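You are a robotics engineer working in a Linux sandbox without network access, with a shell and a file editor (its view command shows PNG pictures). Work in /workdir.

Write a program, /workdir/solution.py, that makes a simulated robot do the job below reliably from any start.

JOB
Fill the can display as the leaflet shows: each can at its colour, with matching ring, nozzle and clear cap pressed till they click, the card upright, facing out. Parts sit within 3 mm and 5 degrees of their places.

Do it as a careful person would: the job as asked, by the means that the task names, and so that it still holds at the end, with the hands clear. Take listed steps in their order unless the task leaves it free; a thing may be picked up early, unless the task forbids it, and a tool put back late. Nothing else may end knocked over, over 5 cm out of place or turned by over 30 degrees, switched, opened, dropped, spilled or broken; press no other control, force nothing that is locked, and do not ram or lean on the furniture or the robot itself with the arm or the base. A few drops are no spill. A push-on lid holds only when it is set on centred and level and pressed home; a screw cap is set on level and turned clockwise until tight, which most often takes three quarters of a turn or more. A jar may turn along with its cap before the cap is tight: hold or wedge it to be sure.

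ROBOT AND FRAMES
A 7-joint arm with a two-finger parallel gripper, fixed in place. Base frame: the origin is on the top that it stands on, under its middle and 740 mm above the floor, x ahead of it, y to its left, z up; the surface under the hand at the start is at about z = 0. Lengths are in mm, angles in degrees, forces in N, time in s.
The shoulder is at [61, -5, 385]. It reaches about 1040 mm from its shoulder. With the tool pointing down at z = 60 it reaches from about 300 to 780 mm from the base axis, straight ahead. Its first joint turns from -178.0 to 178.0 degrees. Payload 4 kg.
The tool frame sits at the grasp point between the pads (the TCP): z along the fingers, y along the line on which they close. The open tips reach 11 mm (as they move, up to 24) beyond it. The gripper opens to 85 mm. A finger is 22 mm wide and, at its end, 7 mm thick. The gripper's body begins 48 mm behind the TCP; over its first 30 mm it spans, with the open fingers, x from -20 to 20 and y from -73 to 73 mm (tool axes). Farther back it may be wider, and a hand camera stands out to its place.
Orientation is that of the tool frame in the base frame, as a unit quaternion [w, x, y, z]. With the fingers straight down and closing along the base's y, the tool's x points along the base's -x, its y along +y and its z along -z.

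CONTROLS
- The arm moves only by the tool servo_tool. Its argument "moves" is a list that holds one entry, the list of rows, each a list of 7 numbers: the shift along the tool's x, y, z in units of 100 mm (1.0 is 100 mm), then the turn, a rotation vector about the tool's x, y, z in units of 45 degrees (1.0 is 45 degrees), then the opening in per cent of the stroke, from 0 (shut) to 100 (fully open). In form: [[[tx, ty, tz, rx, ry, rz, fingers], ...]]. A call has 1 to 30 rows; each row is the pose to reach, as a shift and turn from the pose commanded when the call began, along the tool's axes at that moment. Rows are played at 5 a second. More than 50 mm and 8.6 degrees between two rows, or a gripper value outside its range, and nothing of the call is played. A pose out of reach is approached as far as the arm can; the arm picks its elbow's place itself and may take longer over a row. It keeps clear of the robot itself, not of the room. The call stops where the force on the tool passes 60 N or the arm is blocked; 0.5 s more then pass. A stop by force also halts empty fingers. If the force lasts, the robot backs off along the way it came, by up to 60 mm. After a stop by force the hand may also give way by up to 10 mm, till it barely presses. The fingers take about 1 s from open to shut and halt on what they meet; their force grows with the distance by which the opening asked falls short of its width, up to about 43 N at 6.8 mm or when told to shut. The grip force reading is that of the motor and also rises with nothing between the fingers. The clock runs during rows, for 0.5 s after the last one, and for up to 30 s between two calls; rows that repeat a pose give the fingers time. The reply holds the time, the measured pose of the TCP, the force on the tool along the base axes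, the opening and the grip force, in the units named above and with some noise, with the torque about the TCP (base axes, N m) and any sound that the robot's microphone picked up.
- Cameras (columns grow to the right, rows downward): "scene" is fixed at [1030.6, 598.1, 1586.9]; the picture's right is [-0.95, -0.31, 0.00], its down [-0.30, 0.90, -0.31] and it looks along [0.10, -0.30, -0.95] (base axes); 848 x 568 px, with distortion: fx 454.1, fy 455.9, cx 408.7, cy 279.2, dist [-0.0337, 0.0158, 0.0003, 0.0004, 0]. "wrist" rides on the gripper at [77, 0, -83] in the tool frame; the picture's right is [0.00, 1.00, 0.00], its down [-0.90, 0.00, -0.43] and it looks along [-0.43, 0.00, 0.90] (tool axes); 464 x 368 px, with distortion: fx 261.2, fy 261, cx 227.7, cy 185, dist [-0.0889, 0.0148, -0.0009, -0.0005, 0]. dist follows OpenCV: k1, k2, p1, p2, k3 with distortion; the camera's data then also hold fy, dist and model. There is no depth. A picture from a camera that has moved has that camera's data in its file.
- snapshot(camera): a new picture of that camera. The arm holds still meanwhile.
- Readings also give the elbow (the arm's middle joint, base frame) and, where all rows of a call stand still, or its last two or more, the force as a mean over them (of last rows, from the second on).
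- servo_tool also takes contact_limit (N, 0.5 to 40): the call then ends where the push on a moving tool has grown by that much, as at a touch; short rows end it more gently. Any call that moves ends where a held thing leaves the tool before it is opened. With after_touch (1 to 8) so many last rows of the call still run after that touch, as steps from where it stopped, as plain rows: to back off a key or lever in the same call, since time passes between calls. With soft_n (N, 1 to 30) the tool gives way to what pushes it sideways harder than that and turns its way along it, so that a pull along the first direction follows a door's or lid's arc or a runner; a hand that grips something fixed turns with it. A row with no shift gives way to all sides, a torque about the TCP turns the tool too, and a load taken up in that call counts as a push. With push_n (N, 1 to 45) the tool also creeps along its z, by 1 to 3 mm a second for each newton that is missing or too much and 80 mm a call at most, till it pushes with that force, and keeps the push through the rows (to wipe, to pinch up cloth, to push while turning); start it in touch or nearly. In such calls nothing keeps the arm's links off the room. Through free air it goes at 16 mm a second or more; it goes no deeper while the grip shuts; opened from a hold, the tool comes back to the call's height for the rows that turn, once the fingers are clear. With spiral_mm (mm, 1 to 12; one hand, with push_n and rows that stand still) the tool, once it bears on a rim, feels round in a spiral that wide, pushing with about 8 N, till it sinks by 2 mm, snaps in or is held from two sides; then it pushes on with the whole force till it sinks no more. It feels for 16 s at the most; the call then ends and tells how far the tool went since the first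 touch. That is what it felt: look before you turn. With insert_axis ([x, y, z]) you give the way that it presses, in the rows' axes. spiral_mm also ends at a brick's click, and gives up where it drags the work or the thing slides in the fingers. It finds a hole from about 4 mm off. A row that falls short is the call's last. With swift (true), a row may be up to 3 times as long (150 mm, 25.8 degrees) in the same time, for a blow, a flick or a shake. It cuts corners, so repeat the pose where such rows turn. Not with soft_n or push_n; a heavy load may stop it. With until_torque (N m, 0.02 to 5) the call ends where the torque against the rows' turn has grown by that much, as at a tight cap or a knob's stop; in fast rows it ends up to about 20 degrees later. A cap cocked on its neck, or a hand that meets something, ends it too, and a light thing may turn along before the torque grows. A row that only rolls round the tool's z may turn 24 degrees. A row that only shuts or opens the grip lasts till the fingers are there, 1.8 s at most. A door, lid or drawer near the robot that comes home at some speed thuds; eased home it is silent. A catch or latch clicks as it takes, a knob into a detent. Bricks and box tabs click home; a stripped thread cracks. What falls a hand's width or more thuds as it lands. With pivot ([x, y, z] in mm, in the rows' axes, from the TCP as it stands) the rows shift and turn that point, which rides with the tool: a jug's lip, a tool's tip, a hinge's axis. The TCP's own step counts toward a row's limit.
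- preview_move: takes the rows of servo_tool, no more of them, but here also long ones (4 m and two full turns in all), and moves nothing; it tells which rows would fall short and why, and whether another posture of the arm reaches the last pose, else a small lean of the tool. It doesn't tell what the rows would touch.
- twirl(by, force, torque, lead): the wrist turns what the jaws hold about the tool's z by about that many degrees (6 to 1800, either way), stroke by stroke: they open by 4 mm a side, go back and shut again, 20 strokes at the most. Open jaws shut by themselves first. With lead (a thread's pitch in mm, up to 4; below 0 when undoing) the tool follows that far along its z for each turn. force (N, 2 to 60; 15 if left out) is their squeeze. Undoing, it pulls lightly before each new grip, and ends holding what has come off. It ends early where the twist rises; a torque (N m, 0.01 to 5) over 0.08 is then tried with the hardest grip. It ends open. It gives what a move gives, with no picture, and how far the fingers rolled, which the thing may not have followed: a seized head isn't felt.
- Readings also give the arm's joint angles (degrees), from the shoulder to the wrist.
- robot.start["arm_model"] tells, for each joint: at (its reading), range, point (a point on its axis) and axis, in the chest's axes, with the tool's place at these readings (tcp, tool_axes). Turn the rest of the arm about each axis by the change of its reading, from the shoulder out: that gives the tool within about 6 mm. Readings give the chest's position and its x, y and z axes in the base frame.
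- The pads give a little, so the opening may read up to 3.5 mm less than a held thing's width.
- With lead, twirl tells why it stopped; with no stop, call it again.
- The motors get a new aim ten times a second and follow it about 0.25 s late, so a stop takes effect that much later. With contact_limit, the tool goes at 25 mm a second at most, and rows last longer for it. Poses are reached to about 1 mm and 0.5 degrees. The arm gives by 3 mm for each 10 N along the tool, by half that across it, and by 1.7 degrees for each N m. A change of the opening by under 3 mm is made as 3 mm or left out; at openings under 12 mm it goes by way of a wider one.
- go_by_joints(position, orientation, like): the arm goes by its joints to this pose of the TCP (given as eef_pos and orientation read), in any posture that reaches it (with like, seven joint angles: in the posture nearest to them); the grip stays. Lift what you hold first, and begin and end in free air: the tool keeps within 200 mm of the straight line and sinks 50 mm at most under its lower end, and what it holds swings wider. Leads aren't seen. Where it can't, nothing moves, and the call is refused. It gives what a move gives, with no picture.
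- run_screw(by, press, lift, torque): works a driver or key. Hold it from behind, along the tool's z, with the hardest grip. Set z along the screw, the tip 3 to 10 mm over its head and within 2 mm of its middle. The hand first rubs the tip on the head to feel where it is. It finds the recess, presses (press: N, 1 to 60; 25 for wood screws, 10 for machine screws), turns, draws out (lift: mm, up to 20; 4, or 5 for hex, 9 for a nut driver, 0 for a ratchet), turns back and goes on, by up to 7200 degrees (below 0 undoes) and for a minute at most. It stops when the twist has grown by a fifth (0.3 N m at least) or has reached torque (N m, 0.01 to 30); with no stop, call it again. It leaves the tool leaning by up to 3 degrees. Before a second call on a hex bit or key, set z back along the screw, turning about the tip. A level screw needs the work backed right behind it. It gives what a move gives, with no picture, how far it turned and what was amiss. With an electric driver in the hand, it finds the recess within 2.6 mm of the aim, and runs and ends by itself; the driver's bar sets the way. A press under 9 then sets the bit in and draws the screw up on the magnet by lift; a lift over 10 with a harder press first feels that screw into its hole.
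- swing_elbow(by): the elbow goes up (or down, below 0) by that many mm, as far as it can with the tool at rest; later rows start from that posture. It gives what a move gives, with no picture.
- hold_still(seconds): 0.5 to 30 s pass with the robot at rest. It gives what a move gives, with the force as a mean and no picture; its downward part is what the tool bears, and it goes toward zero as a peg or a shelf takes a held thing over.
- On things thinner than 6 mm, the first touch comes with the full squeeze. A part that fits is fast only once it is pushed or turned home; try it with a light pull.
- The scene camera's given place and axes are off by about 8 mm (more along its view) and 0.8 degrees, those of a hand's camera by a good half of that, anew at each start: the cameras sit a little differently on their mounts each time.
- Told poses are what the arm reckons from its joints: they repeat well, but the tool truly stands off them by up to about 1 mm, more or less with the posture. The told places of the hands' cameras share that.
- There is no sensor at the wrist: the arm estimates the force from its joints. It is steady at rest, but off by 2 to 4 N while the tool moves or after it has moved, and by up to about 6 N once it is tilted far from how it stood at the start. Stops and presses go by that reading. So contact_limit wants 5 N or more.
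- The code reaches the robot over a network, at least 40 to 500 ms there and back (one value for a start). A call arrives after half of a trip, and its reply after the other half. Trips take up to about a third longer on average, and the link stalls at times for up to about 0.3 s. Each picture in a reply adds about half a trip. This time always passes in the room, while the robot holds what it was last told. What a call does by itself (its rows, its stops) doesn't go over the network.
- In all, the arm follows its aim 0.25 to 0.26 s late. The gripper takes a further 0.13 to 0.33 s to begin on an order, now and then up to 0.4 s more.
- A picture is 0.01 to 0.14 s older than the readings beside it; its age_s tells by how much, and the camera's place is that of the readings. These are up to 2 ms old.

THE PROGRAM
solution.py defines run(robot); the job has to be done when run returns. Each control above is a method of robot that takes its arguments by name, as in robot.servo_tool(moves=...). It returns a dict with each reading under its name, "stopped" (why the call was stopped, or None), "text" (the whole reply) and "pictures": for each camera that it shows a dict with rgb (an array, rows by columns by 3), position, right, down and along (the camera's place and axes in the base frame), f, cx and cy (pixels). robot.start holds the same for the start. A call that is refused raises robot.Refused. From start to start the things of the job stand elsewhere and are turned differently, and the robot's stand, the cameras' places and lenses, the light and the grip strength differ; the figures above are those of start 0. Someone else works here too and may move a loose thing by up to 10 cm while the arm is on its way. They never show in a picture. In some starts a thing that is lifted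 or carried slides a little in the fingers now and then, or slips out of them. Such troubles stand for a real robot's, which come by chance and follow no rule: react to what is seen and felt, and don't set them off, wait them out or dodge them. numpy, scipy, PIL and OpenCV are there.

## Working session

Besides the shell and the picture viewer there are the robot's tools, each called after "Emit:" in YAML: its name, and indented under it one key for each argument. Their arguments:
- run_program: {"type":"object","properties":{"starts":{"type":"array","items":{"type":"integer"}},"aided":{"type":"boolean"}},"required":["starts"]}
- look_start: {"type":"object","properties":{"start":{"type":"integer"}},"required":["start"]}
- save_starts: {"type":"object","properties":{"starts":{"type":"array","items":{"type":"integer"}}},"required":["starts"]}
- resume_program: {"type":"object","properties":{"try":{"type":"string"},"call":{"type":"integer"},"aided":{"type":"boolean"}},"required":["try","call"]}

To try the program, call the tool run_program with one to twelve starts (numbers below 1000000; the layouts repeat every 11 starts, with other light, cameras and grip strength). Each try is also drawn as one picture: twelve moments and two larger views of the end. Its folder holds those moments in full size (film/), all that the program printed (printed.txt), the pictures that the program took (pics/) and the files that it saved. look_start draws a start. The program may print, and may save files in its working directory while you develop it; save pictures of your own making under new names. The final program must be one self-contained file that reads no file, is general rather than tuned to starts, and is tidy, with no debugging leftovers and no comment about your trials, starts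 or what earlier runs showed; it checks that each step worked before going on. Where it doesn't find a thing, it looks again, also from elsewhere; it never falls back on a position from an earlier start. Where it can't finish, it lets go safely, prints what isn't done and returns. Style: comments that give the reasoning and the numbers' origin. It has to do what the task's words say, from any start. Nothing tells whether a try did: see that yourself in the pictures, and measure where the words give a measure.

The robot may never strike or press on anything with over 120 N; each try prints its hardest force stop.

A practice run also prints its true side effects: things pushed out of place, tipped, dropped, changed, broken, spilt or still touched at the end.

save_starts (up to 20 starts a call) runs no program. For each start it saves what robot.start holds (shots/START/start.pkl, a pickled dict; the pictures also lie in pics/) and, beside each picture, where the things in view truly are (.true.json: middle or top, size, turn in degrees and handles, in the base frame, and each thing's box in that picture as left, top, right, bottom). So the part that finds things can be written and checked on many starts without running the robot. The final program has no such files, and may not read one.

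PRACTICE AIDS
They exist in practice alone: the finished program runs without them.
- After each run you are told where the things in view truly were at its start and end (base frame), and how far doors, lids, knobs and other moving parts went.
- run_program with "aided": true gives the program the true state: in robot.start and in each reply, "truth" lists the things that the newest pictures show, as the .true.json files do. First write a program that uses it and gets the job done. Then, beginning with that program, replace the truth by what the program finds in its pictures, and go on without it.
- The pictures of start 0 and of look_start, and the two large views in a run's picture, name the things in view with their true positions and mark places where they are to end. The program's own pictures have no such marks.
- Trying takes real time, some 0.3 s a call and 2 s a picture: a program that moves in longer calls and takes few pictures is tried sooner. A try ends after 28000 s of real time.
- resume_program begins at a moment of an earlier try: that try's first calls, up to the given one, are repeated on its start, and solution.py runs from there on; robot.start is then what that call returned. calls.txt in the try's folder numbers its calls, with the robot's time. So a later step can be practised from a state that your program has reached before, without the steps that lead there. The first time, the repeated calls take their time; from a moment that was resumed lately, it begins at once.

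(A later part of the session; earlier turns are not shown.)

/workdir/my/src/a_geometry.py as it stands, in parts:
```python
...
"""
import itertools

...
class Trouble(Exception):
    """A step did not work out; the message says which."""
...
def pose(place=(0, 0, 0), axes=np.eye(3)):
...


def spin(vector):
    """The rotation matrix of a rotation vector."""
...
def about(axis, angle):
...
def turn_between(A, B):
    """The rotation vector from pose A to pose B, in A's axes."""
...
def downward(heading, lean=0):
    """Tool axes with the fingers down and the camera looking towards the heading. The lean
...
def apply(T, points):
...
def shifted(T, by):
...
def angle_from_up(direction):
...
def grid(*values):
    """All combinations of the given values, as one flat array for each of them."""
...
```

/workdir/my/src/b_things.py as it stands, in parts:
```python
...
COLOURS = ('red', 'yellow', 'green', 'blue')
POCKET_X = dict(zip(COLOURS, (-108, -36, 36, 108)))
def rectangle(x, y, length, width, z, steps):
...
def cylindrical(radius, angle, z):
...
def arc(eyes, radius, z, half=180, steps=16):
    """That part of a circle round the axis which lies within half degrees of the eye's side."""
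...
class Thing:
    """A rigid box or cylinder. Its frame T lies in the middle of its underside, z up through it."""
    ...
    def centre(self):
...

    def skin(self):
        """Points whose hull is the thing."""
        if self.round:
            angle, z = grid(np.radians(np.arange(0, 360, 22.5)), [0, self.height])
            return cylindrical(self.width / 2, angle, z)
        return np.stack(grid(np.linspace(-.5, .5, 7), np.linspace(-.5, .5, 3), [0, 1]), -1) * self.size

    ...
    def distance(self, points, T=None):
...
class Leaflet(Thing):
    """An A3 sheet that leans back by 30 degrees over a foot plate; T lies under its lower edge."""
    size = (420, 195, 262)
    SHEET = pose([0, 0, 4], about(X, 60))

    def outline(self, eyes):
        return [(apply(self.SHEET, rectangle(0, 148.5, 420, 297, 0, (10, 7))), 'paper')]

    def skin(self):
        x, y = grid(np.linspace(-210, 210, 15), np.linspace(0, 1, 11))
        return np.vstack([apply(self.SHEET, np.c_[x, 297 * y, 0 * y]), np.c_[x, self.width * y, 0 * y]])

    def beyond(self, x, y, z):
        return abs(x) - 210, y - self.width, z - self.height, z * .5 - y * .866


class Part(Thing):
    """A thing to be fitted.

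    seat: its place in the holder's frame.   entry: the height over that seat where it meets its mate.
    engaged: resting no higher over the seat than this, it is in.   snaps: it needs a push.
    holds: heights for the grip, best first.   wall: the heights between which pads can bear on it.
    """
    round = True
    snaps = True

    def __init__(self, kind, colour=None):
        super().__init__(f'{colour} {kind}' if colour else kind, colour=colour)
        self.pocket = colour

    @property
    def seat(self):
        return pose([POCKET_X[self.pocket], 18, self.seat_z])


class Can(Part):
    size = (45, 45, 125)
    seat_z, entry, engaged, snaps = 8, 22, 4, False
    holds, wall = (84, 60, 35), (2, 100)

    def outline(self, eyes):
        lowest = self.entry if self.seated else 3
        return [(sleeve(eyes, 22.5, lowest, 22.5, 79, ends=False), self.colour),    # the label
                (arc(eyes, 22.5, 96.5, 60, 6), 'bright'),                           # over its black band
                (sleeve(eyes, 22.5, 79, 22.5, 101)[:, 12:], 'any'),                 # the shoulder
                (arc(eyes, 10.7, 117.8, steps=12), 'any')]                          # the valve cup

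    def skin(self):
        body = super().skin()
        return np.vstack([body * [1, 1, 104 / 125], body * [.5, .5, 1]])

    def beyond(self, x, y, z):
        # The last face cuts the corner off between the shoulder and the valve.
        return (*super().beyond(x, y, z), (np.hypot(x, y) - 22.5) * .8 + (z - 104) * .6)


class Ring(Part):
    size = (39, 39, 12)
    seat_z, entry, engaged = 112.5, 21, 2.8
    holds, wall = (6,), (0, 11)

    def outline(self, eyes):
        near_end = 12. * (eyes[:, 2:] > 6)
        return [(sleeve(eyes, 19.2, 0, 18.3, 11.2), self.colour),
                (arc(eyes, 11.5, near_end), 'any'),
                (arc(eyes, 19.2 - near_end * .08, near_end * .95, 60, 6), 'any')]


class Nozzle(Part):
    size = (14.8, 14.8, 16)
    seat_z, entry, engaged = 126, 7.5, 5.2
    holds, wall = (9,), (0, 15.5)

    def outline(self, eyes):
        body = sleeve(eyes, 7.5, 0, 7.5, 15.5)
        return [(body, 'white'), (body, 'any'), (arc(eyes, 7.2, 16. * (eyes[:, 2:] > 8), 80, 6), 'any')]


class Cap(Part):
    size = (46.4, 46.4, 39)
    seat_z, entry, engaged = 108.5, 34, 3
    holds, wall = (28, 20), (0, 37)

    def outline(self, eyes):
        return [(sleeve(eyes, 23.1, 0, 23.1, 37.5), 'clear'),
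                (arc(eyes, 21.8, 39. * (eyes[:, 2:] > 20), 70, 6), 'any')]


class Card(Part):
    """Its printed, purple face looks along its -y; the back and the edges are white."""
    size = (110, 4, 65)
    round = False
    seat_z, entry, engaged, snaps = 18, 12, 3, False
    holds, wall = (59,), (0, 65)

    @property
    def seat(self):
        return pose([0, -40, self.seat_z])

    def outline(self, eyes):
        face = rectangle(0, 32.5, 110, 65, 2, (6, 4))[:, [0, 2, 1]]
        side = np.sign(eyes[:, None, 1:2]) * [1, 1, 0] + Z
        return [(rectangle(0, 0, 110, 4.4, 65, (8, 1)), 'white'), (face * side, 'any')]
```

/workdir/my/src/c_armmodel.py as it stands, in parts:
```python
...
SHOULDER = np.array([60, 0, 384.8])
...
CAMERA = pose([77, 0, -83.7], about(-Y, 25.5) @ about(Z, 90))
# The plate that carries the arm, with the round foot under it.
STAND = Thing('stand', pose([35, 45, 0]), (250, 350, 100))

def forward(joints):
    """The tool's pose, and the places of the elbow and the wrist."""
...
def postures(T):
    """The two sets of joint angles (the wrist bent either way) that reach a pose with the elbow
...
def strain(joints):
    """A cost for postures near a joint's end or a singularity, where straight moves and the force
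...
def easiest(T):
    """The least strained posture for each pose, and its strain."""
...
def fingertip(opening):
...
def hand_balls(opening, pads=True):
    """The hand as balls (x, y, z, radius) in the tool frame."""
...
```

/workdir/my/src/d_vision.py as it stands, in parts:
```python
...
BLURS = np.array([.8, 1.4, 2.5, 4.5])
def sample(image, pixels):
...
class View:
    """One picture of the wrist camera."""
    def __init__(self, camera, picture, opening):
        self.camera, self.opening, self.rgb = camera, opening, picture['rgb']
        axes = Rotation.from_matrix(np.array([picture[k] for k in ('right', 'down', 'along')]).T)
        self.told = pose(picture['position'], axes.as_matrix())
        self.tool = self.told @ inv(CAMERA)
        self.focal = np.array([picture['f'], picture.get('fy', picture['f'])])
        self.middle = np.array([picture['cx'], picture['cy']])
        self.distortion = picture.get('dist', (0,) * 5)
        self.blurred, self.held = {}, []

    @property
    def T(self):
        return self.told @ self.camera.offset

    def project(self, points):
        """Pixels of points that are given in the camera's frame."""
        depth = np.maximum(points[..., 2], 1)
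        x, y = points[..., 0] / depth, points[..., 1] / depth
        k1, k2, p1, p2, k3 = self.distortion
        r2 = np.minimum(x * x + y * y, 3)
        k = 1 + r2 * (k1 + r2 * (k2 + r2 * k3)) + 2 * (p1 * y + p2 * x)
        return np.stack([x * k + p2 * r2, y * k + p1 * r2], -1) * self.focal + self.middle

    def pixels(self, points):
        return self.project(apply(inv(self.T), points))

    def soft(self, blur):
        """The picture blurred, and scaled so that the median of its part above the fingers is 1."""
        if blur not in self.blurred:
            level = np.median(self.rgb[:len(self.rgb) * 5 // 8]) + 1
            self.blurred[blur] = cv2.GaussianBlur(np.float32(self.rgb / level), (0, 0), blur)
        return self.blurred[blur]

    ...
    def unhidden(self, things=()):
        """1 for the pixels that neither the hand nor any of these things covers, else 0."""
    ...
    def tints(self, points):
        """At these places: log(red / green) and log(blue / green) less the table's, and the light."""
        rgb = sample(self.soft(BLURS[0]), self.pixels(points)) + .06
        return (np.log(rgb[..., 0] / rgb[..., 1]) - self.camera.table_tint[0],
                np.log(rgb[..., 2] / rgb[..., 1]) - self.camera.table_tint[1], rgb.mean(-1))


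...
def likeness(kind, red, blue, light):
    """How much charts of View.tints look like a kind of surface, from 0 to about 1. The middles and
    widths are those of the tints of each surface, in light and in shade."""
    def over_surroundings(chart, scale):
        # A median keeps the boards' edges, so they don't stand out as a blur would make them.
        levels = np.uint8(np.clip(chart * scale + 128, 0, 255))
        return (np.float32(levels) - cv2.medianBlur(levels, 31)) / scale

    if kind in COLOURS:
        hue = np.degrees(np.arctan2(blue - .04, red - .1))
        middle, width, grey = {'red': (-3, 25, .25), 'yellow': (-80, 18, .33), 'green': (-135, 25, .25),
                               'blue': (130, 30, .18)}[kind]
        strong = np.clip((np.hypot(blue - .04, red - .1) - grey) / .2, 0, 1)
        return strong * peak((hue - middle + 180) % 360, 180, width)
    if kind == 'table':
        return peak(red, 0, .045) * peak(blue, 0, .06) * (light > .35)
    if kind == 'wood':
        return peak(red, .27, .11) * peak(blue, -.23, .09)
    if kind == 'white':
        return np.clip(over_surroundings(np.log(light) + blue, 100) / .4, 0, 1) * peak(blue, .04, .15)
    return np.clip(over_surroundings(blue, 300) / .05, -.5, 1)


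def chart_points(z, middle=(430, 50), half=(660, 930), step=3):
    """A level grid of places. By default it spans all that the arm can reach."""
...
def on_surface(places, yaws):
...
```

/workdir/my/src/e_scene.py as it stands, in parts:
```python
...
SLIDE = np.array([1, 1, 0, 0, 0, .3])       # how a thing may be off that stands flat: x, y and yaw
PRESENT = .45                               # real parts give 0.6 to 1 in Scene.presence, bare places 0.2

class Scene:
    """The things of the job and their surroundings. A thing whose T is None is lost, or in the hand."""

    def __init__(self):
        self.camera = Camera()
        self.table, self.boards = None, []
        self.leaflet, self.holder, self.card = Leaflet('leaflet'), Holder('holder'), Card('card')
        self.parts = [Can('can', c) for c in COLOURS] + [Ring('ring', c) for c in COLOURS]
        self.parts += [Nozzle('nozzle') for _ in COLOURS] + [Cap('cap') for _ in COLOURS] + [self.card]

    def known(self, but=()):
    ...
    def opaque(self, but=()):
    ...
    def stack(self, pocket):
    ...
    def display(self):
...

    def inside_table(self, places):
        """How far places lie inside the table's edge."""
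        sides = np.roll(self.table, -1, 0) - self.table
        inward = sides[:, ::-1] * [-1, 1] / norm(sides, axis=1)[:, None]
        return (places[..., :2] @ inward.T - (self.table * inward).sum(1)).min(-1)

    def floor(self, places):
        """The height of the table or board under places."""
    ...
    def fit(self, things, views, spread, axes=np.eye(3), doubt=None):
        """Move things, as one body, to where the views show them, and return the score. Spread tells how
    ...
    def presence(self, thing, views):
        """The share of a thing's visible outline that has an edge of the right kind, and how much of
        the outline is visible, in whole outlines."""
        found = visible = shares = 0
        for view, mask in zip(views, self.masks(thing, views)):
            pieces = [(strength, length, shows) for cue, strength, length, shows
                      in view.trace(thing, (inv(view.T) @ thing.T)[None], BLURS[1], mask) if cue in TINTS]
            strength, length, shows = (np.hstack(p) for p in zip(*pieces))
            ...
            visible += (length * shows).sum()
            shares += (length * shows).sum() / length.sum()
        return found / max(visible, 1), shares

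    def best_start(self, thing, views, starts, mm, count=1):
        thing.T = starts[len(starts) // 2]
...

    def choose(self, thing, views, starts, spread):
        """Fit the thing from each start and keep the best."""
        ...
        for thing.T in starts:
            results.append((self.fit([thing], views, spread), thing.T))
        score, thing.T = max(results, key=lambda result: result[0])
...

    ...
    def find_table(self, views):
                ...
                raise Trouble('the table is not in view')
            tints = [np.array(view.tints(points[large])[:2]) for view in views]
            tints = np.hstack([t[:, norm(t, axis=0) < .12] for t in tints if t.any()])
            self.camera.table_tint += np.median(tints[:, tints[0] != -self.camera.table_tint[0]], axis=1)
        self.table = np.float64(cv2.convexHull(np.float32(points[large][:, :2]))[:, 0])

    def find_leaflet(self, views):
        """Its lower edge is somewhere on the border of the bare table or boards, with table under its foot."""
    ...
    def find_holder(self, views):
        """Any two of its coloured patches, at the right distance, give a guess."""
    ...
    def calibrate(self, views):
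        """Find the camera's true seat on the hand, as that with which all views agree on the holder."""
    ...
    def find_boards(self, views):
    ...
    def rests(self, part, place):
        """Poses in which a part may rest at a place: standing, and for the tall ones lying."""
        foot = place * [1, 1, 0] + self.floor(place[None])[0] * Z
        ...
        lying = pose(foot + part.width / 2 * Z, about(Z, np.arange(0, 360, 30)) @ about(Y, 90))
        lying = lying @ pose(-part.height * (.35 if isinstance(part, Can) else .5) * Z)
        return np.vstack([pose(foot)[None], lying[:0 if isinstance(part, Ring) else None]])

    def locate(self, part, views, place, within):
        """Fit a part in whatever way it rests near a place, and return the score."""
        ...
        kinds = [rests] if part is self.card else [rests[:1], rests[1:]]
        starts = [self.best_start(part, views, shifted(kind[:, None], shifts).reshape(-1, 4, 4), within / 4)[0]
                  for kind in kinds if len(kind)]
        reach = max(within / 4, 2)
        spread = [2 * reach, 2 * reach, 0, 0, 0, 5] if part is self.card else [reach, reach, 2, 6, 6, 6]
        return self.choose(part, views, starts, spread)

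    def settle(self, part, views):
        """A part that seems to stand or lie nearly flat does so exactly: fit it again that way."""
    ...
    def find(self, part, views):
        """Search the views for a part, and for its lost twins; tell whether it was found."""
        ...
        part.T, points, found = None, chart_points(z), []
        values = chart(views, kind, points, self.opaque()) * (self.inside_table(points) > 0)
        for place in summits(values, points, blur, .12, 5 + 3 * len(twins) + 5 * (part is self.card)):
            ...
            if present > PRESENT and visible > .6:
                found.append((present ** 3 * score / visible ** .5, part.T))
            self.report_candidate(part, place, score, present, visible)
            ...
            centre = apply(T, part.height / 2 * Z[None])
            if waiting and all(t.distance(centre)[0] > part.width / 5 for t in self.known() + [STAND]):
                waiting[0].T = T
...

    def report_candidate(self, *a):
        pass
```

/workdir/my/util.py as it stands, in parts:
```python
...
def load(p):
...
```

View /workdir/my/a.png

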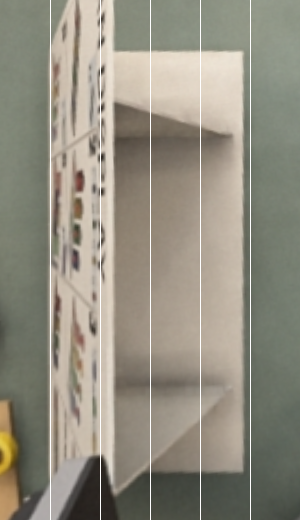

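```bash
cd /workdir/my; python - <<'E'
import re
def sub(f,a,b,n=1):
    s=open('src/'+f).read(); assert s.count(a)>=1,(f,a); open('src/'+f,'w').write(s.replace(a,b))
sub('b_things.py',"size = (420, 195, 262)\n    SHEET = pose([0, 0, 4], about(X, 60))","size = (422, 195, 268)\n    SHEET = pose([0, 0, 7], about(X, 59.5))")
sub('b_things.py',"rectangle(0, 148.5, 420, 297, 0, (10, 7))","rectangle(0, 150.5, 421, 301, 0, (10, 7))")
sub('b_things.py',"np.linspace(-210, 210, 15)","np.linspace(-213, 213, 15)")
sub('b_things.py',"np.c_[x, 297 * y, 0 * y]","np.c_[x, 304 * y, 0 * y]")
sub('b_things.py',"abs(x) - 210, y - self.width, z - self.height, z * .5 - y * .866","abs(x) - 211, y - self.width, z - self.height, (z - 7) * .508 - y * .862")
sub('b_things.py',"""    def skin(self):
        body = super().skin()""","""    def paint(self, eyes):
        return np.hstack([arc(eyes, 22.5, z, 50, 4) for z in (28, 40, 52, 64, 74)])

    def skin(self):
        body = super().skin()""")
sub('b_things.py',"""60, 6), 'any')]


class Nozzle""","""60, 6), 'any')]

    def paint(self, eyes):
        return arc(eyes, 15, 12. * (eyes[:, 2:] > 6))


class Nozzle""")
sub('b_things.py',"8, 22, 4, False","8, 22, 10, False"); sub('b_things.py',"112.5, 21, 2.8","112.5, 21, 7"); sub('b_things.py',"126, 7.5, 5.2","126, 7.5, 12")
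sub('b_things.py',"108.5, 34, 3","108.5, 34, 8"); sub('b_things.py',"18, 12, 3, False","18, 12, 5, False")
sub('d_vision.py',"""        rgb = sample(self.soft(BLURS[0]), self.pixels(points)) + .06
""","""        rgb = (sample(self.soft(BLURS[0]), self.pixels(points)) * self.level + 8) / 255
""")
sub('d_vision.py',"""            level = np.median(self.rgb[:len(self.rgb) * 5 // 8]) + 1
            self.blurred[blur] = cv2.GaussianBlur(np.float32(self.rgb / level), (0, 0), blur)""","""            self.blurred[blur] = cv2.GaussianBlur(np.float32(self.rgb / self.level), (0, 0), blur)""")
sub('d_vision.py',"        self.blurred, self.held = {}, []","        self.level = float(np.median(self.rgb[:len(self.rgb) * 5 // 8])) + 1\n        self.blurred, self.held = {}, []")
sub('d_vision.py',"* (light > .35)","* (light > .2) * (light < .88)")
sub('e_scene.py',"""            tints = [np.array(view.tints(points[large])[:2]) for view in views]
            tints = np.hstack([t[:, norm(t, axis=0) < .12] for t in tints if t.any()])
            self.camera.table_tint += np.median(tints[:, tints[0] != -self.camera.table_tint[0]], axis=1)
""","""            tints = np.hstack([view.tints(points[large]) for view in views])
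            self.camera.table_tint += np.median(tints[:2, likeness('table', *tints) > .05], axis=1)
""")
sub('e_scene.py',"""        found = visible = shares = 0
""","""        found = visible = shares = 0
        paint = []
""")
sub('e_scene.py',"""        return found / max(visible, 1), shares
""","""            if thing.colour:
                points = apply(thing.T, thing.paint(apply(inv(thing.T), view.T[None, :3, 3]))[0])
                shown = sample(mask, view.pixels(points)) > 0
                paint += list(likeness(thing.colour, *view.tints(points))[shown])
        # Print and glare take up to half of a label, but a ring can't pass for a can.
        painted = min(np.mean(paint) / .5, 1) if paint else 1
        return painted * found / max(visible, 1), shares
""")
sub('e_scene.py',"""        starts = [self.best_start(part, views, shifted(kind[:, None], shifts).reshape(-1, 4, 4), within / 4)[0]
                  for kind in kinds if len(kind)]
        reach = max(within / 4, 2)
        spread = [2 * reach, 2 * reach, 0, 0, 0, 5] if part is self.card else [reach, reach, 2, 6, 6, 6]
        return self.choose(part, views, starts, spread)
""","""        starts = [self.best_start(part, views, shifted(kind[:, None], shifts).reshape(-1, 4, 4), within / 4)[0]
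                  for kind in kinds if len(kind)]
        starts += [turned_over(start, part) for start in starts[1:]]
        reach = max(within / 4, 2)
        spread = [2 * reach, 2 * reach, 0, 0, 0, 5] if part is self.card else [reach, reach, 2, 6, 6, 6]
        return self.choose(part, views, starts, spread)
""")
sub('e_scene.py',"pose(-part.height * (.35 if isinstance(part, Can) else .5) * Z)","pose(-part.pivot * Z)")
sub('e_scene.py',"""

class Scene:""","""

def turned_over(T, part):
    return T @ pose(2 * part.pivot * Z, about(Y, 180))


class Scene:""")
sub('b_things.py',"""        self.pocket = colour
""","""        self.pocket = colour
        self.pivot = 41 if kind == 'can' else self.height / 2       # the middle of what shows best
""")
sub('e_scene.py',"self.opaque()) * (self.inside_table(points) > 0)","self.opaque() + ROBOT) * (self.inside_table(points) > 15)")
sub('e_scene.py',"self.known() + [STAND]","self.known() + ROBOT")
sub('e_scene.py',"present ** 3 *","present ** 2 *")
sub('e_scene.py',"""            results.append((self.fit([thing], views, spread), thing.T))""","""            score = self.fit([thing], views, spread)
            # In doubt, as for a nozzle seen from afar, standing is the likelier.
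            results.append((score - abs(score) * .03 * (thing.T[2, 2] < .7), thing.T))""")
sub('c_armmodel.py',"""# The plate that carries the arm, with the round foot under it.
STAND = Thing('stand', pose([35, 45, 0]), (250, 350, 100))""","""# The plate that carries the arm, with the round foot under it, and the arm's first link.
ROBOT = [Thing('stand', pose([30, 45, 0]), (240, 350, 100)), Thing('column', pose([60, 0, 0]), (96, 96, 440))]""")
E
cat > src/f_arm.py <<'E'


# ------------------------------------------------------------------------------------ moving

STROKE = 85
TOUCH = 7           # the force estimate is off by up to 4 N in motion, so a touch must be firmer than that
BERTH = 45          # the room that the arm leaves round things on its way


class Dropped(Trouble):
    """The part is no longer between the fingers."""


class Arm:
    """Moves the robot, clear of all that the scene holds. The load is the part in the fingers,
    and grip its pose in the tool frame."""

    def __init__(self, robot, scene):
        self.robot, self.scene = robot, scene
        self.load = self.grip = None
        self.asked = 100
        self.clicks = 0
        self.unknown_below = 290        # until they are found, things may reach as high as the leaflet
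        self.note(robot.start)

    def note(self, reply):
        w, *xyz = reply['orientation']
        self.T = pose(reply['eef_pos'], Rotation.from_quat([*xyz, w]).as_matrix())
        self.joints, self.opening = np.array(reply['joint angles']), reply['opening']
        self.push = reply.get('mean force', reply['force'])[2]
        self.clicks += any(sound in str(reply.get('heard')) for sound in ('snap', 'click'))
        # The pads give by up to 3.5 mm.
        if self.load and self.opening < max(self.load.width - 4, self.load.width * .4):
            part, self.load = self.load, None
            part.last_seen = self.T[:3, 3] * [1, 1, 0]
            raise Dropped(f'the {part.name} slipped out of the fingers')
        return reply['stopped']

    def look(self):
        view = View(self.scene.camera, self.robot.snapshot(camera='wrist')['pictures']['wrist'], self.opening)
        if self.load:
            held = copy.copy(self.load)
            held.T, held.original = view.tool @ self.grip, self.load
            view.held = [held]
        return view

    # -- room

    def clearance(self, joints, opening=None, loaded=True, ignore=(), floor=0):
        """The least gap between the arm, in each of these postures, and anything else."""
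        balls = hand_balls(self.opening if opening is None else opening)
        if loaded and self.load:
            balls = np.vstack([balls, np.c_[apply(self.grip, self.load.balls()[:, :3]), self.load.balls()[:, 3]]])
        tools, elbows, wrists = forward(joints)
        forearm = np.stack([wrists + (elbows - wrists) * k for k in (0, .25, .5)], 1)
        centres = np.concatenate([apply(tools, balls[:, :3]), forearm], 1)
        radii = np.r_[balls[:, 3], [52] * 3]
        below = [centres[..., 2] - max(floor, self.unknown_below)] + [b.distance(centres) for b in self.scene.boards]
        gaps = np.min(below, 0) - radii
        # The height of a surface is known far better than the place of a thing.
        gaps = np.minimum(gaps * 8, gaps + 14)
        if self.scene.table is not None:
            # Other furniture may stand beside the table.
            gaps = np.minimum(gaps, np.maximum(self.scene.inside_table(centres) + 90, centres[..., 2] - 300) - radii)
        low, high = centres.min((0, 1)), centres.max((0, 1))
        for thing in self.scene.known(ignore) + ROBOT:
            if norm(thing.centre - thing.centre.clip(low, high)) < norm(thing.size) + 52 + BERTH:
                gaps = np.minimum(gaps, thing.distance(centres) - radii)
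        return gaps.min(1)

    def raised(self, joints):
        """The posture itself and higher ones like it, drawn in where the arm is too short."""
        T = forward(joints)[0]
        inward = (SHOULDER - T[:3, 3]) * [1, 1, 0]
        result = [joints]
        for rise in (50, 120, 200, 300):
            options = postures(shifted(T, rise * Z + np.outer([0, .08, .16, .25, -.2, -.5], inward)))
            for pair in options:
                change = np.nan_to_num(abs(pair - joints).max(1), nan=np.inf)
                if change.min() < 100:
                    result.append(pair[change.argmin()])
                    break
        return result

    def route(self, goal):
        """The shortest chain of straight joint moves that keeps its berth, less near its two ends."""
        ends = np.array([self.joints, goal])
        end_places, end_gaps = forward(ends)[0][:, :3, 3], self.clearance(ends)
        nodes = self.raised(self.joints), self.raised(goal)
        checked = {}

        def lack(a, b):
            key = a.tobytes(), b.tobytes()
            if key not in checked:
                path = np.linspace(a, b, int(abs(b - a).max() / 2.5) + 2)
                away = norm(forward(path)[0][:, None, :3, 3] - end_places, axis=-1)
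                wanted = np.minimum((end_gaps * .8 + away * .2).min(1), BERTH)
                gaps = self.clearance(path)
                checked[key] = np.inf if gaps.min() < min(5, end_gaps.min() - 2) else (wanted - gaps).max()
            return checked[key]

        chains = [[self.joints] + [a] * (i > 0) + [b] * (j > 0) + [goal]
                  for (i, a), (j, b) in itertools.product(*map(enumerate, nodes))]
        chains.sort(key=lambda chain: (abs(np.diff(chain, axis=0)).max(1) + 25).sum())
        best, least = None, np.inf
        for chain in chains:
            worst = max(lack(a, b) for a, b in zip(chain, chain[1:]))
            if worst < least:
                best, least = chain, worst
            if least <= 0:
                break
        if best is None:
            raise Trouble('no clear way for the arm')
        return best

    # -- moves

    def travel(self, goal):
        """Go to a posture, round whatever is in the way."""
        chain = self.route(goal)
        for a, b in zip(chain, chain[1:]):
            # go_by_joints leaves the straight joint move where its arc is too wide, so swings go in pieces.
            for joints in np.linspace(a, b, int((abs(b - a) / [65, 50, 90, 60, 170, 90, 340]).max()) + 2)[1:]:
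                T = forward(joints)[0]
                *xyz, w = Rotation.from_matrix(T[:3, :3]).as_quat().tolist()
                try:
                    stopped = self.note(self.robot.go_by_joints(
                        position=T[:3, 3].tolist(), orientation=[w, *xyz], like=joints.tolist()))
                except self.robot.Refused:
                    stopped = self.follow(forward(np.linspace(self.joints, joints, 6)[1:])[0])
                if stopped or norm(self.T[:3, 3] - T[:3, 3]) > 25:
                    raise Trouble(f'the arm did not get through ({stopped})')

    def play(self, poses, **options):
        """Play poses as rows. They count from the measured pose, so any steady sag carries over."""
        rows = [[*(inv(self.T) @ T)[:3, 3] / 100, *turn_between(self.T, T) / 45, self.asked] for T in poses]
        return self.note(self.robot.servo_tool(moves=[np.array(rows).tolist()], **options))

    def follow(self, corners, step=40, rest=2, **options):
        """Go along straight lines through poses, and rest there for some rows as the motors catch up."""
        poses = []
        for a, b in zip([self.T, *corners], corners):
            shift, turn = b[:3, 3] - a[:3, 3], turn_between(a, b)
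            count = int(max(norm(shift) / step, norm(turn) / 7)) + 1
            poses += [pose(a[:3, 3] + shift * k, a[:3, :3] @ spin(turn * k)) for k in np.arange(1, count + 1) / count]
        while len(poses) + rest > 30:
            stopped = self.play(poses[:20] + poses[19:20] * 2, **options)
            if stopped:
                return stopped
            poses = poses[20:]
        return self.play(poses + poses[-1:] * rest, **options)

    def reach(self, T, within=.4):
        """Go straight to a pose, and correct till the readings agree with it."""
        for _ in range(3):
            stopped = self.follow([T])
            if stopped:
                raise Trouble(f'the hand was stopped ({stopped})')
            if norm(self.T[:3, 3] - T[:3, 3]) < within and norm(turn_between(self.T, T)) < within:
                return
        if norm(self.T[:3, 3] - T[:3, 3]) > within + 4:
            raise Trouble('the hand fell short of its place')

    def rise(self, by):
        self.follow([shifted(self.T, by * Z)], step=25, rest=1)

    def feel(self, T):
        """Move slowly to a pose, and tell whether something was touched on the way."""
        return bool(self.follow([T], step=4, contact_limit=TOUCH))

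    def press(self, force):
        """Push straight down till a click or that force, then take the load off. Tell if it clicked."""
        self.play([self.T] * 3)
        start, rest, clicks, asked = self.T[:3, 3], self.push, self.clicks, np.zeros(3)
        while self.clicks == clicks and self.push - rest < force and asked[2] > -30:
            # The arm gives 1 mm for 1.7 N, and partly sideways, which would drag the light holder along.
            step = np.r_[(.8 * (start - self.T[:3, 3])[:2]).clip(-1, 1), -2.5]
            asked += step
            if self.play([shifted(self.T, step)] * 3):
                break
        self.play([shifted(self.T, self.T[:3, 3] - start - asked)] * 3)
        return self.clicks > clicks

    def fingers(self, opening):
        self.asked = min(100 * opening / STROKE, 100)
        self.play([self.T] * 2)

    def take(self, part):
        """Shut the fingers on a part where the scene has it."""
        self.fingers(0)
        if not max(part.width - 4, part.width * .4) < self.opening < part.width + 3:
            self.fingers(part.width + 2 * PLAY)
            raise Trouble(f'the fingers did not close on the {part.name}')
        self.load, self.grip, part.T = part, squared(inv(self.T) @ part.T, part), None

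    def release(self, play=6):
        part, self.load = self.load, None
        part.T = self.T @ self.grip
        self.fingers(part.width + 2 * play)


def squared(grip, part):
    """A part's pose in the tool frame, as flat pads leave it: in the middle and square to them."""
    pitch = np.degrees(np.arctan2(grip[0, 2], grip[2, 2]))
    facing = 180 * (not part.round and grip[1, 1] < 0)
    return pose(grip[:3, 3] * [1, 0, 1], about(Y, pitch) @ about(Z, facing))
E
cat > src/g_plan.py <<'E'


# ------------------------------------------------------------------------- choosing hand poses

PLAY = 8                                # between each open finger and a part: several times the error of a fit
HEADINGS = np.arange(0, 360, 15)


def crowding(gap):
    """The cost of passing a thing by this gap."""
    return np.where(gap > 2.5, 3 * np.maximum(1 - gap / 20, 0) ** 2, np.inf)


def grips(part):
    """The ways to hold a part, as its poses in the tool frame, and what each costs in firmness. The
    hand may lean about the line of closing, and the pads may bear nearer their tips or corners."""
    hold, lean, depth, side = grid(part.holds, np.arange(-180, 180, 10), [2, 4, 6.5, 10, 15], [0, -6, 6])
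    axes, tip = downward(0, lean), fingertip(part.width)
    offset = np.stack([side, 0 * side, depth - tip], -1)
    held = inv(pose(np.outer(hold, Z) + (axes @ offset[..., None])[..., 0], axes))
    x, _, z = np.moveaxis(apply(held, np.outer(np.linspace(*part.wall, 60), Z)), -1, 0)
    wall = part.wall[1] - part.wall[0]
    borne = wall * ((abs(x) < 10.5) & (z < tip) & (z > tip - 37)).mean(1)
    firm = np.minimum(borne / part.bearing, 1)
    cost = 3 * (1 - firm) + .03 * abs(side) + .3 * (hold != part.holds[0])
    body = hand_balls(part.width)[-15:]
    fits = (firm > .4) & ((part.distance(body[:, :3], held) - body[:, 3]).min(1) > 5)
    return held[fits], cost[fits]


class Planner:
    """Chooses where the hand should stand to look at, take or put a thing."""

    def __init__(self, arm):
        self.arm, self.scene = arm, arm.scene

    def vantage(self, place, distance, earlier=(), subject=()):
        """A posture from which the camera sees a place, from another side than in the earlier views."""
        heading, pitch, scale = grid(HEADINGS, [12, 25, 38, 50], [1, 1.25, 1.6])
        axes = downward(heading, pitch - 18)
        # The place is to show a little above the picture's middle, clear of the fingers.
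        sight = axes @ about(-Y, 18) @ Z
        eyes = place - sight * (distance * scale)[:, None]
        joints, cost = easiest(pose(eyes - axes @ CAMERA[:3, 3], axes))
        cost = cost / 2 + 2 * (scale - 1) + abs(pitch - 30) / 40 + abs(joints - self.arm.joints).max(1) / 120
        for view in earlier:
            other = (place - view.T[:3, 3]) / norm(place - view.T[:3, 3])
            cost += 4 * np.maximum(1 - norm(sight - other, axis=1) / .7, 0)
        rays = place + (eyes - place)[:, None] * np.linspace(.1, 1, 19)[:, None]
        for thing in self.scene.opaque(subject):
            cost += .3 * np.clip(12 - thing.distance(rays).min(1), 0, 15)
        usable = np.flatnonzero(np.isfinite(cost))
        if len(usable):
            cost[usable] += crowding((self.arm.clearance(joints[usable]) - 20) / 2)
        if not np.isfinite(cost).any():
            raise Trouble('no place to look from')
        return joints[np.nanargmin(cost)]

    def rough_costs(self, tools):
        """What hand poses cost by their lean and by the arm's posture alone."""
        lean, sideways = angle_from_up(-tools[..., :3, 2]), abs(tools[..., 2, 1])
        cost = np.full(lean.shape, np.inf)
        usable = (lean < 66) & (sideways < .4)
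        if usable.any():
            cost[usable] = easiest(tools[usable])[1] + (lean[usable] / 40) ** 2 + 3 * sideways[usable]
        return cost

    def best_pose(self, part, tools, rough, rise, **surroundings):
        """Of these hand poses at a part, the cheapest that can also be come to from straight above."""
        tools, cost = tools[np.argsort(rough)[:48]], np.sort(rough)[:48]
        column = shifted(tools[:, None], np.outer([0, 12, 30, rise / 2, rise], Z))
        both = postures(column)
        strains = strain(both).max(1)
        joints = both[np.arange(len(both)), :, strains.argmin(1)]
        cost = cost + strains.min(1) / 2 + abs(np.diff(joints, axis=1)).max((1, 2)) / 60
        usable = np.flatnonzero(np.isfinite(cost))
        if not len(usable):
            return np.inf, None, None
        joints = joints[usable]
        gaps = self.arm.clearance(joints.reshape(-1, 7), part.width + 2 * surroundings.pop('play'),
                                  False, **surroundings).reshape(len(usable), -1).min(1)
        shut = self.arm.clearance(joints[:, 0], part.width, False, **surroundings)
        cost = cost[usable] + crowding(np.minimum(gaps, shut))
        best = cost.argmin()
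        return cost[best], tools[usable[best]], joints[best, -1]

    def surroundings(self, part, T):
        """What counts as being in the way of the hand at a part in pose T. On a can the fingers come
        close to what is under the part, and need only stay above the part's underside."""
        under = [p for p in self.scene.parts if p.seated and norm((p.centre - T[:3, 3])[:2]) < 25 and T[2, 3] > 90]
        return dict(ignore=[part] + under, floor=T[2, 3] if under else 0)

    def take_poses(self, part):
        """The part's frame turned every way that makes no difference, beginning with its y level."""
        if not part.round:
            return part.T @ pose(axes=about(Z, [0, 180]))
        up = part.T[2, :3]
        return part.T @ pose(axes=about(Z, HEADINGS + np.degrees(np.arctan2(up[1], up[0]))))

    def seat_poses(self, part):
        """The poses in which the part is home. The card may lean out a little in its slot, which takes
        the hand away from the caps."""
        turns = about(Z, HEADINGS) if part.round else about(X, [0, 3])
        return self.scene.home(part) @ pose(axes=turns)

    def spare_poses(self, part, lying):
        """Poses on a free, flat spot where the hand can come from any side."""
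        places = chart_points(0, step=20).reshape(-1, 3)
        places[:, 2] = self.scene.floor(places)
        room = np.min([t.distance(places + 15 * Z) for t in self.scene.known([part]) + ROBOT]
                      + [self.scene.inside_table(places)], 0)
        footprint = cylindrical(max(part.size[0], part.height * lying) / 2 + 12, np.radians(HEADINGS), 0)
        flat = (self.scene.floor(places[:, None] + footprint) == places[:, 2:]).all(1)
        reach = norm((places - SHOULDER)[:, :2], axis=1)
        merit = np.minimum(room, 150) - np.maximum(abs(reach - 520) - 100, 0) - 500 * ~flat
        merit -= .03 * norm(places - self.scene.holder.centre, axis=1)
        places = places[np.argsort(-merit)[:12:4], None]
        if not lying:
            return pose(places, about(Z, HEADINGS)).reshape(-1, 4, 4)
        turns = (about(Z, HEADINGS)[:, None] @ about(Y, [90, -90])).reshape(-1, 3, 3)
        return (pose(places + part.width / 2 * Z, turns) @ pose(-part.height / 2 * Z)).reshape(-1, 4, 4)

    def goals(self, part):
        """Where a part may be brought, each with the cost of the further handling that it leaves."""
        yield 'home', 0, self.seat_poses(part)
        yield 'standing', 5, self.spare_poses(part, False)
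        if part.round:
            yield 'lying', 10, self.spare_poses(part, True)

    def put(self, part, poses, grip):
        """Cost, hand pose and posture above it for bringing a part in this grip to one of these poses."""
        tools = poses @ inv(grip)
        return self.best_pose(part, tools, self.rough_costs(tools), part.entry + HOVER,
                              play=6, **self.surroundings(part, poses[0]))

    def take(self, part, shunned=()):
        """The hand pose at which to take a part, and the posture above it: chosen together with the
        pose for putting it, since the grip is the same for both."""
        held, firmness = grips(part)
        tools = self.take_poses(part) @ inv(held)[:, None]
        rough = self.rough_costs(tools)
        for tool in shunned:
            rough += 3 * (abs(tools[..., :3, :3] - tool[:3, :3]).max((-1, -2)) < .45)
        best = np.inf, None, None
        for _, extra, poses in self.goals(part):
            if extra >= best[0]:
                break
            usable = np.flatnonzero(np.isfinite(rough.min(1)))
            turned = [self.rough_costs(poses @ inv(held[i])).min() for i in usable]
            bounds = extra + firmness[usable] + rough[usable].min(1) + turned
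            for bound, i in sorted(zip(bounds, usable))[:150]:
                if bound >= best[0]:
                    break
                rise = max(part.top - tools[i, rough[i].argmin(), 2, 3] + 45, 50)
                cost, tool, joints = self.best_pose(part, tools[i], rough[i], rise,
                                                    play=PLAY, **self.surroundings(part, part.T))
                cost += extra + firmness[i]
                if cost < best[0]:
                    faces = [held[i]] if part.round else [squared(inv(tool) @ part.T, part)]
                    cost += self.put(part, poses, faces[0])[0]
                if cost < best[0]:
                    best = cost, tool, joints
        if best[1] is None:
            raise Trouble(f'the hand finds no room to take the {part.name}')
        return best[1:]
E
cat > src/h_job.py <<'E'


# ----------------------------------------------------------------------------------- the job

HOVER = 45          # a carried part arrives this far above where it would first touch
# Where a part rests on its mate instead of going in, these offsets are tried in turn. A ring has
# the least play, 1.3 mm all round, so the offsets are that far apart.
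PECKS = [(0, 0), (0, 0)] + [(r * np.cos(a), r * np.sin(a)) for r, turn in ((1.6, 0), (3, .5))
                            for a in (np.array([0, 3, 1, 4, 2, 5]) + turn) * np.pi / 3]
# Overview pictures as (bearing, the camera's distance from the base axis, its height, its pitch outwards).
SWEEP = ([(b, 360, 520, -12) for b in (3, -30, -63)] + [(b, 520, 500, 15) for b in (-45, -15, 15, 45, 75)]
         + [(b, 360, 520, -12) for b in (69, 36)])


class Job:
    def __init__(self, robot):
        self.scene = Scene()
        self.arm = Arm(robot, self.scene)
        self.planner = Planner(self.arm)

    # -- looking

    def look_at(self, place, distance, count, subject=(), earlier=()):
        views = []
        for _ in range(count):
            self.arm.travel(self.planner.vantage(place, distance, [*earlier, *views], subject))
            views.append(self.arm.look())
        return views

    def sweep(self):
        """Pictures of the whole table, each taken from over a part of it that has been seen to be table."""
        scene, views = self.scene, []
        for bearing, out, height, pitch in SWEEP:
            eye = SHOULDER * X + cylindrical(out, np.radians(bearing), height)
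            if scene.table is None or scene.inside_table(eye) > -20:
                axes = downward(bearing + 180, -pitch - 25.5)
                self.arm.travel(easiest(pose(eye - axes @ CAMERA[:3, 3], axes))[0])
                views.append(self.arm.look())
                if scene.leaflet.T is None:
                    scene.find_table(views)
        return views

    def survey(self):
        scene, arm = self.scene, self.arm
        arm.fingers(STROKE)
        arm.rise(max(400 - arm.T[2, 3], 0))
        views = self.sweep()
        scene.find_leaflet(views)
        arm.unknown_below = 140             # the cans are the next tallest
        if not scene.find_holder(views):
            views += self.search_holder()
        views += self.look_at(scene.holder.centre, 290, 4, [scene.holder])
        scene.calibrate(views)
        scene.fit([scene.leaflet], views, 3 * SLIDE)
        # Tall things first, since they hide others and their colours would pass for rings.
        tall, small = scene.parts[:4] + [scene.card], scene.parts[4:-1]
        scene.find_boards(views)
        scene.find_all(tall, views)
        scene.find_boards(views)
        scene.find_all(small, views)
        # Nozzles and caps are faint from afar: go closer wherever small parts seem to be, then start afresh.
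        for place in [p.centre for p in small if p.T is not None]:
            if sum(view.shows(place, 420) for view in views) < 2:
                views += self.look_at(place, 300, 1, small, [v for v in views if v.shows(place, 420)])
        for part in small:
            part.T = None
        scene.find_all(small, views)
        for part in tall:
            if part.T is None:
                self.search(part)
        arm.unknown_below = 0

    def search_places(self, near):
        """Places to look at, one picture's width apart over the table, the nearest first."""
        places = chart_points(0, step=220).reshape(-1, 3)
        places = places[(self.scene.inside_table(places) > 20) & (norm(places - SHOULDER * X, axis=1) < 950)]
        places = [p for p in places if min(t.distance(p[None] + Z)[0] for t in self.scene.opaque() + ROBOT) > 0]
        return [near] + sorted(places, key=lambda p: norm(p - near))

    def search_with(self, find, near, name):
        """Look round a place, then ever further off, till find succeeds on the latest pictures."""
        views = []
        for i, place in enumerate(self.search_places(near)):
            try:
                views = views[-4:] + self.look_at(place, 340, 2 if i else 3)
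            except Dropped:
                raise
            except Trouble:
                continue
            if find(views):
                return views
        raise Trouble(f'the {name} is nowhere to be seen')

    def search_holder(self):
        holder = self.scene.holder
        near = np.array([520., 0, 0]) if holder.T is None else holder.centre
        return self.search_with(self.scene.find_holder, near, holder.name)

    def search(self, part):
        near = self.scene.holder.centre if part.last_seen is None else part.last_seen
        part.T = None
        self.search_with(lambda views: self.scene.find(part, views), near, part.name)

    def inspect(self, part):
        """Measure a loose part from two sides. Anything near it that has gone from its place is
        found again too, since it may now stand in the hand's way."""
        scene = self.scene
        for _ in range(4):
            if part.T is None:
                self.search(part)
            part.last_seen = part.centre
            views = self.look_at(part.centre, 165 + part.height / 2, 2, [part])
            scene.locate(part, views, part.last_seen, 8 + part.height / 10, part.T)
            if all(scene.presence(part, [view])[0] > PRESENT for view in views):
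                scene.settle(part, views)
                gone = [p for p in scene.known([part, scene.leaflet]) if not p.seated and scene.gone(p, views)]
                for other in gone:
                    self.find_again(other, views)
                if not gone or not scene.gone(part, self.look_at(part.centre, 200, 1, [part])):
                    return views
            part.T = None
            scene.find(part, views[1:] if scene.gone else views)
        raise Trouble(f'the {part.name} cannot be made out')

    def find_again(self, thing, views):
        if thing is self.scene.holder:
            if not self.scene.find_holder(views):
                self.search_holder()
        else:
            thing.last_seen = thing.centre
            if not self.scene.find(thing, views):
                self.search(thing)

    # -- taking

    def check_place(self, part, views):
        """Take one more picture of a part that the hand is coming to, and fit it afresh."""
        view, before = self.arm.look(), part.T
        self.scene.fit([part], [view], [1.5, 1.5, 0, 0, 0, 1.5], doubt=[2, 2, 0, 0, 0, 2])
        if norm(part.T[:3, 3] - before[:3, 3]) > 5 or self.scene.presence(part, [view])[0] < PRESENT:
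            part.T = before
            raise Trouble(f'the {part.name} is no longer where it was')
        return view

    def pick(self, part):
        arm, scene = self.arm, self.scene
        arm.fingers(STROKE)
        views = self.inspect(part)
        tool, above = self.planner.take(part, part.shunned)
        relative = inv(part.T) @ tool
        arm.fingers(part.width + 2 * PLAY)
        arm.travel(above)
        top = arm.T[2, 3]
        try:
            self.check_place(part, views)
            arm.reach(shifted(part.T @ relative, (top - tool[2, 3]) * Z), 1.5)
            if arm.feel(part.T @ relative) and arm.T[2, 3] > tool[2, 3] + 2:
                part.shunned.append(tool)
                raise Trouble(f'the fingers met something beside the {part.name}')
            self.check_place(part, views)
            arm.reach(part.T @ relative)
            arm.take(part)
        except Trouble:
            arm.rise(top - arm.T[2, 3])
            raise
        bottom = apply(arm.T @ arm.grip, part.skin())[:, 2].min()
        tops = [t.top for t in scene.known([scene.leaflet]) if t.distance(arm.T[None, :3, 3])[0] < 150]
        arm.rise(max(max(tops, default=0) + 20 - bottom, 60))

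    # -- putting

    def check_grip(self, view):
        """See whether the part has slid or swung between the pads."""
        arm, part = self.arm, self.arm.load
        part.T = view.tool @ arm.grip
        self.scene.fit([part], [view], [2.5, 0, 2.5, 0, 3, 0], view.tool[:3, :3], doubt=[.4, 0, .4, 0, .7, 0])
        arm.grip, part.T = inv(view.tool) @ part.T, None
        view.held[0].T = view.tool @ arm.grip

    def check_display(self, views, pocket):
        """Measure the holder, and the can that a part is to go on. Tell whether it is about where it was."""
        scene = self.scene
        before = scene.holder.T
        scene.fit(scene.display(), views, 2 * SLIDE)
        if scene.presence(scene.holder, views[-1:])[0] < PRESENT:
            self.find_again(scene.holder, views[-1:])
        if abs(scene.holder.T - before)[:3, 3].max() > 8 or norm(turn_between(before, scene.holder.T)) > 3:
            return False
        if scene.stack(pocket):
            scene.fit(scene.stack(pocket), views, [1, 1, 0, 0, 0, 0], doubt=[.6, .6, 0, 0, 0, 0])
        return True

    def hand_for(self, goal):
        """The hand pose, nearest to the present one, that holds the load at a goal."""
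        arm = self.arm
        if arm.load.round:
            turn = goal[:3, :3].T @ (arm.T @ arm.grip)[:3, :3]
            goal = goal @ pose(axes=about(Z, np.degrees(np.arctan2(turn[1, 0] - turn[0, 1], turn[0, 0] + turn[1, 1]))))
        return goal @ inv(arm.grip)

    def deliver(self, part):
        """Bring the part in the hand home if this grip allows it, else to where it can be taken anew."""
        arm = self.arm
        for _ in range(4):
            options = []
            for name, extra, poses in self.planner.goals(part):
                if extra < min(options, default=[np.inf])[0]:
                    cost, tool, above = self.planner.put(part, poses, arm.grip)
                    options.append((cost + extra, name, tool, above))
            cost, name, tool, above = min(options, key=lambda option: option[0])
            if not np.isfinite(cost):
                break
            goal = tool @ arm.grip
            arm.travel(above)
            view = arm.look()
            self.check_grip(view)
            if norm(turn_between(self.hand_for(goal), tool)) > 8:
                continue
            if name != 'home':
                self.set_down(part, goal)
                if not arm.load:
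                    return
                continue
            in_holder = inv(self.scene.home(part)) @ goal
            if self.check_display([view], part.pocket):
                return self.insert(part, in_holder, view)
        raise Trouble(f'there is no room to put the {part.name} in')

    def set_down(self, part, goal):
        arm = self.arm
        arm.reach(shifted(self.hand_for(goal), 12 * Z), 1)
        arm.feel(shifted(self.hand_for(goal), -10 * Z))
        if part is self.scene.card:
            return self.regrip_card(goal[2, 3])
        arm.release()
        arm.rise(part.top - arm.T[2, 3] + 50)

    def regrip_card(self, floor):
        """Only an upright hand fits between the caps. So the card is stood on its edge, where the
        half-open fingers keep it from falling while the hand rights itself about them."""
        arm, card = self.arm, self.scene.card
        arm.release(5)
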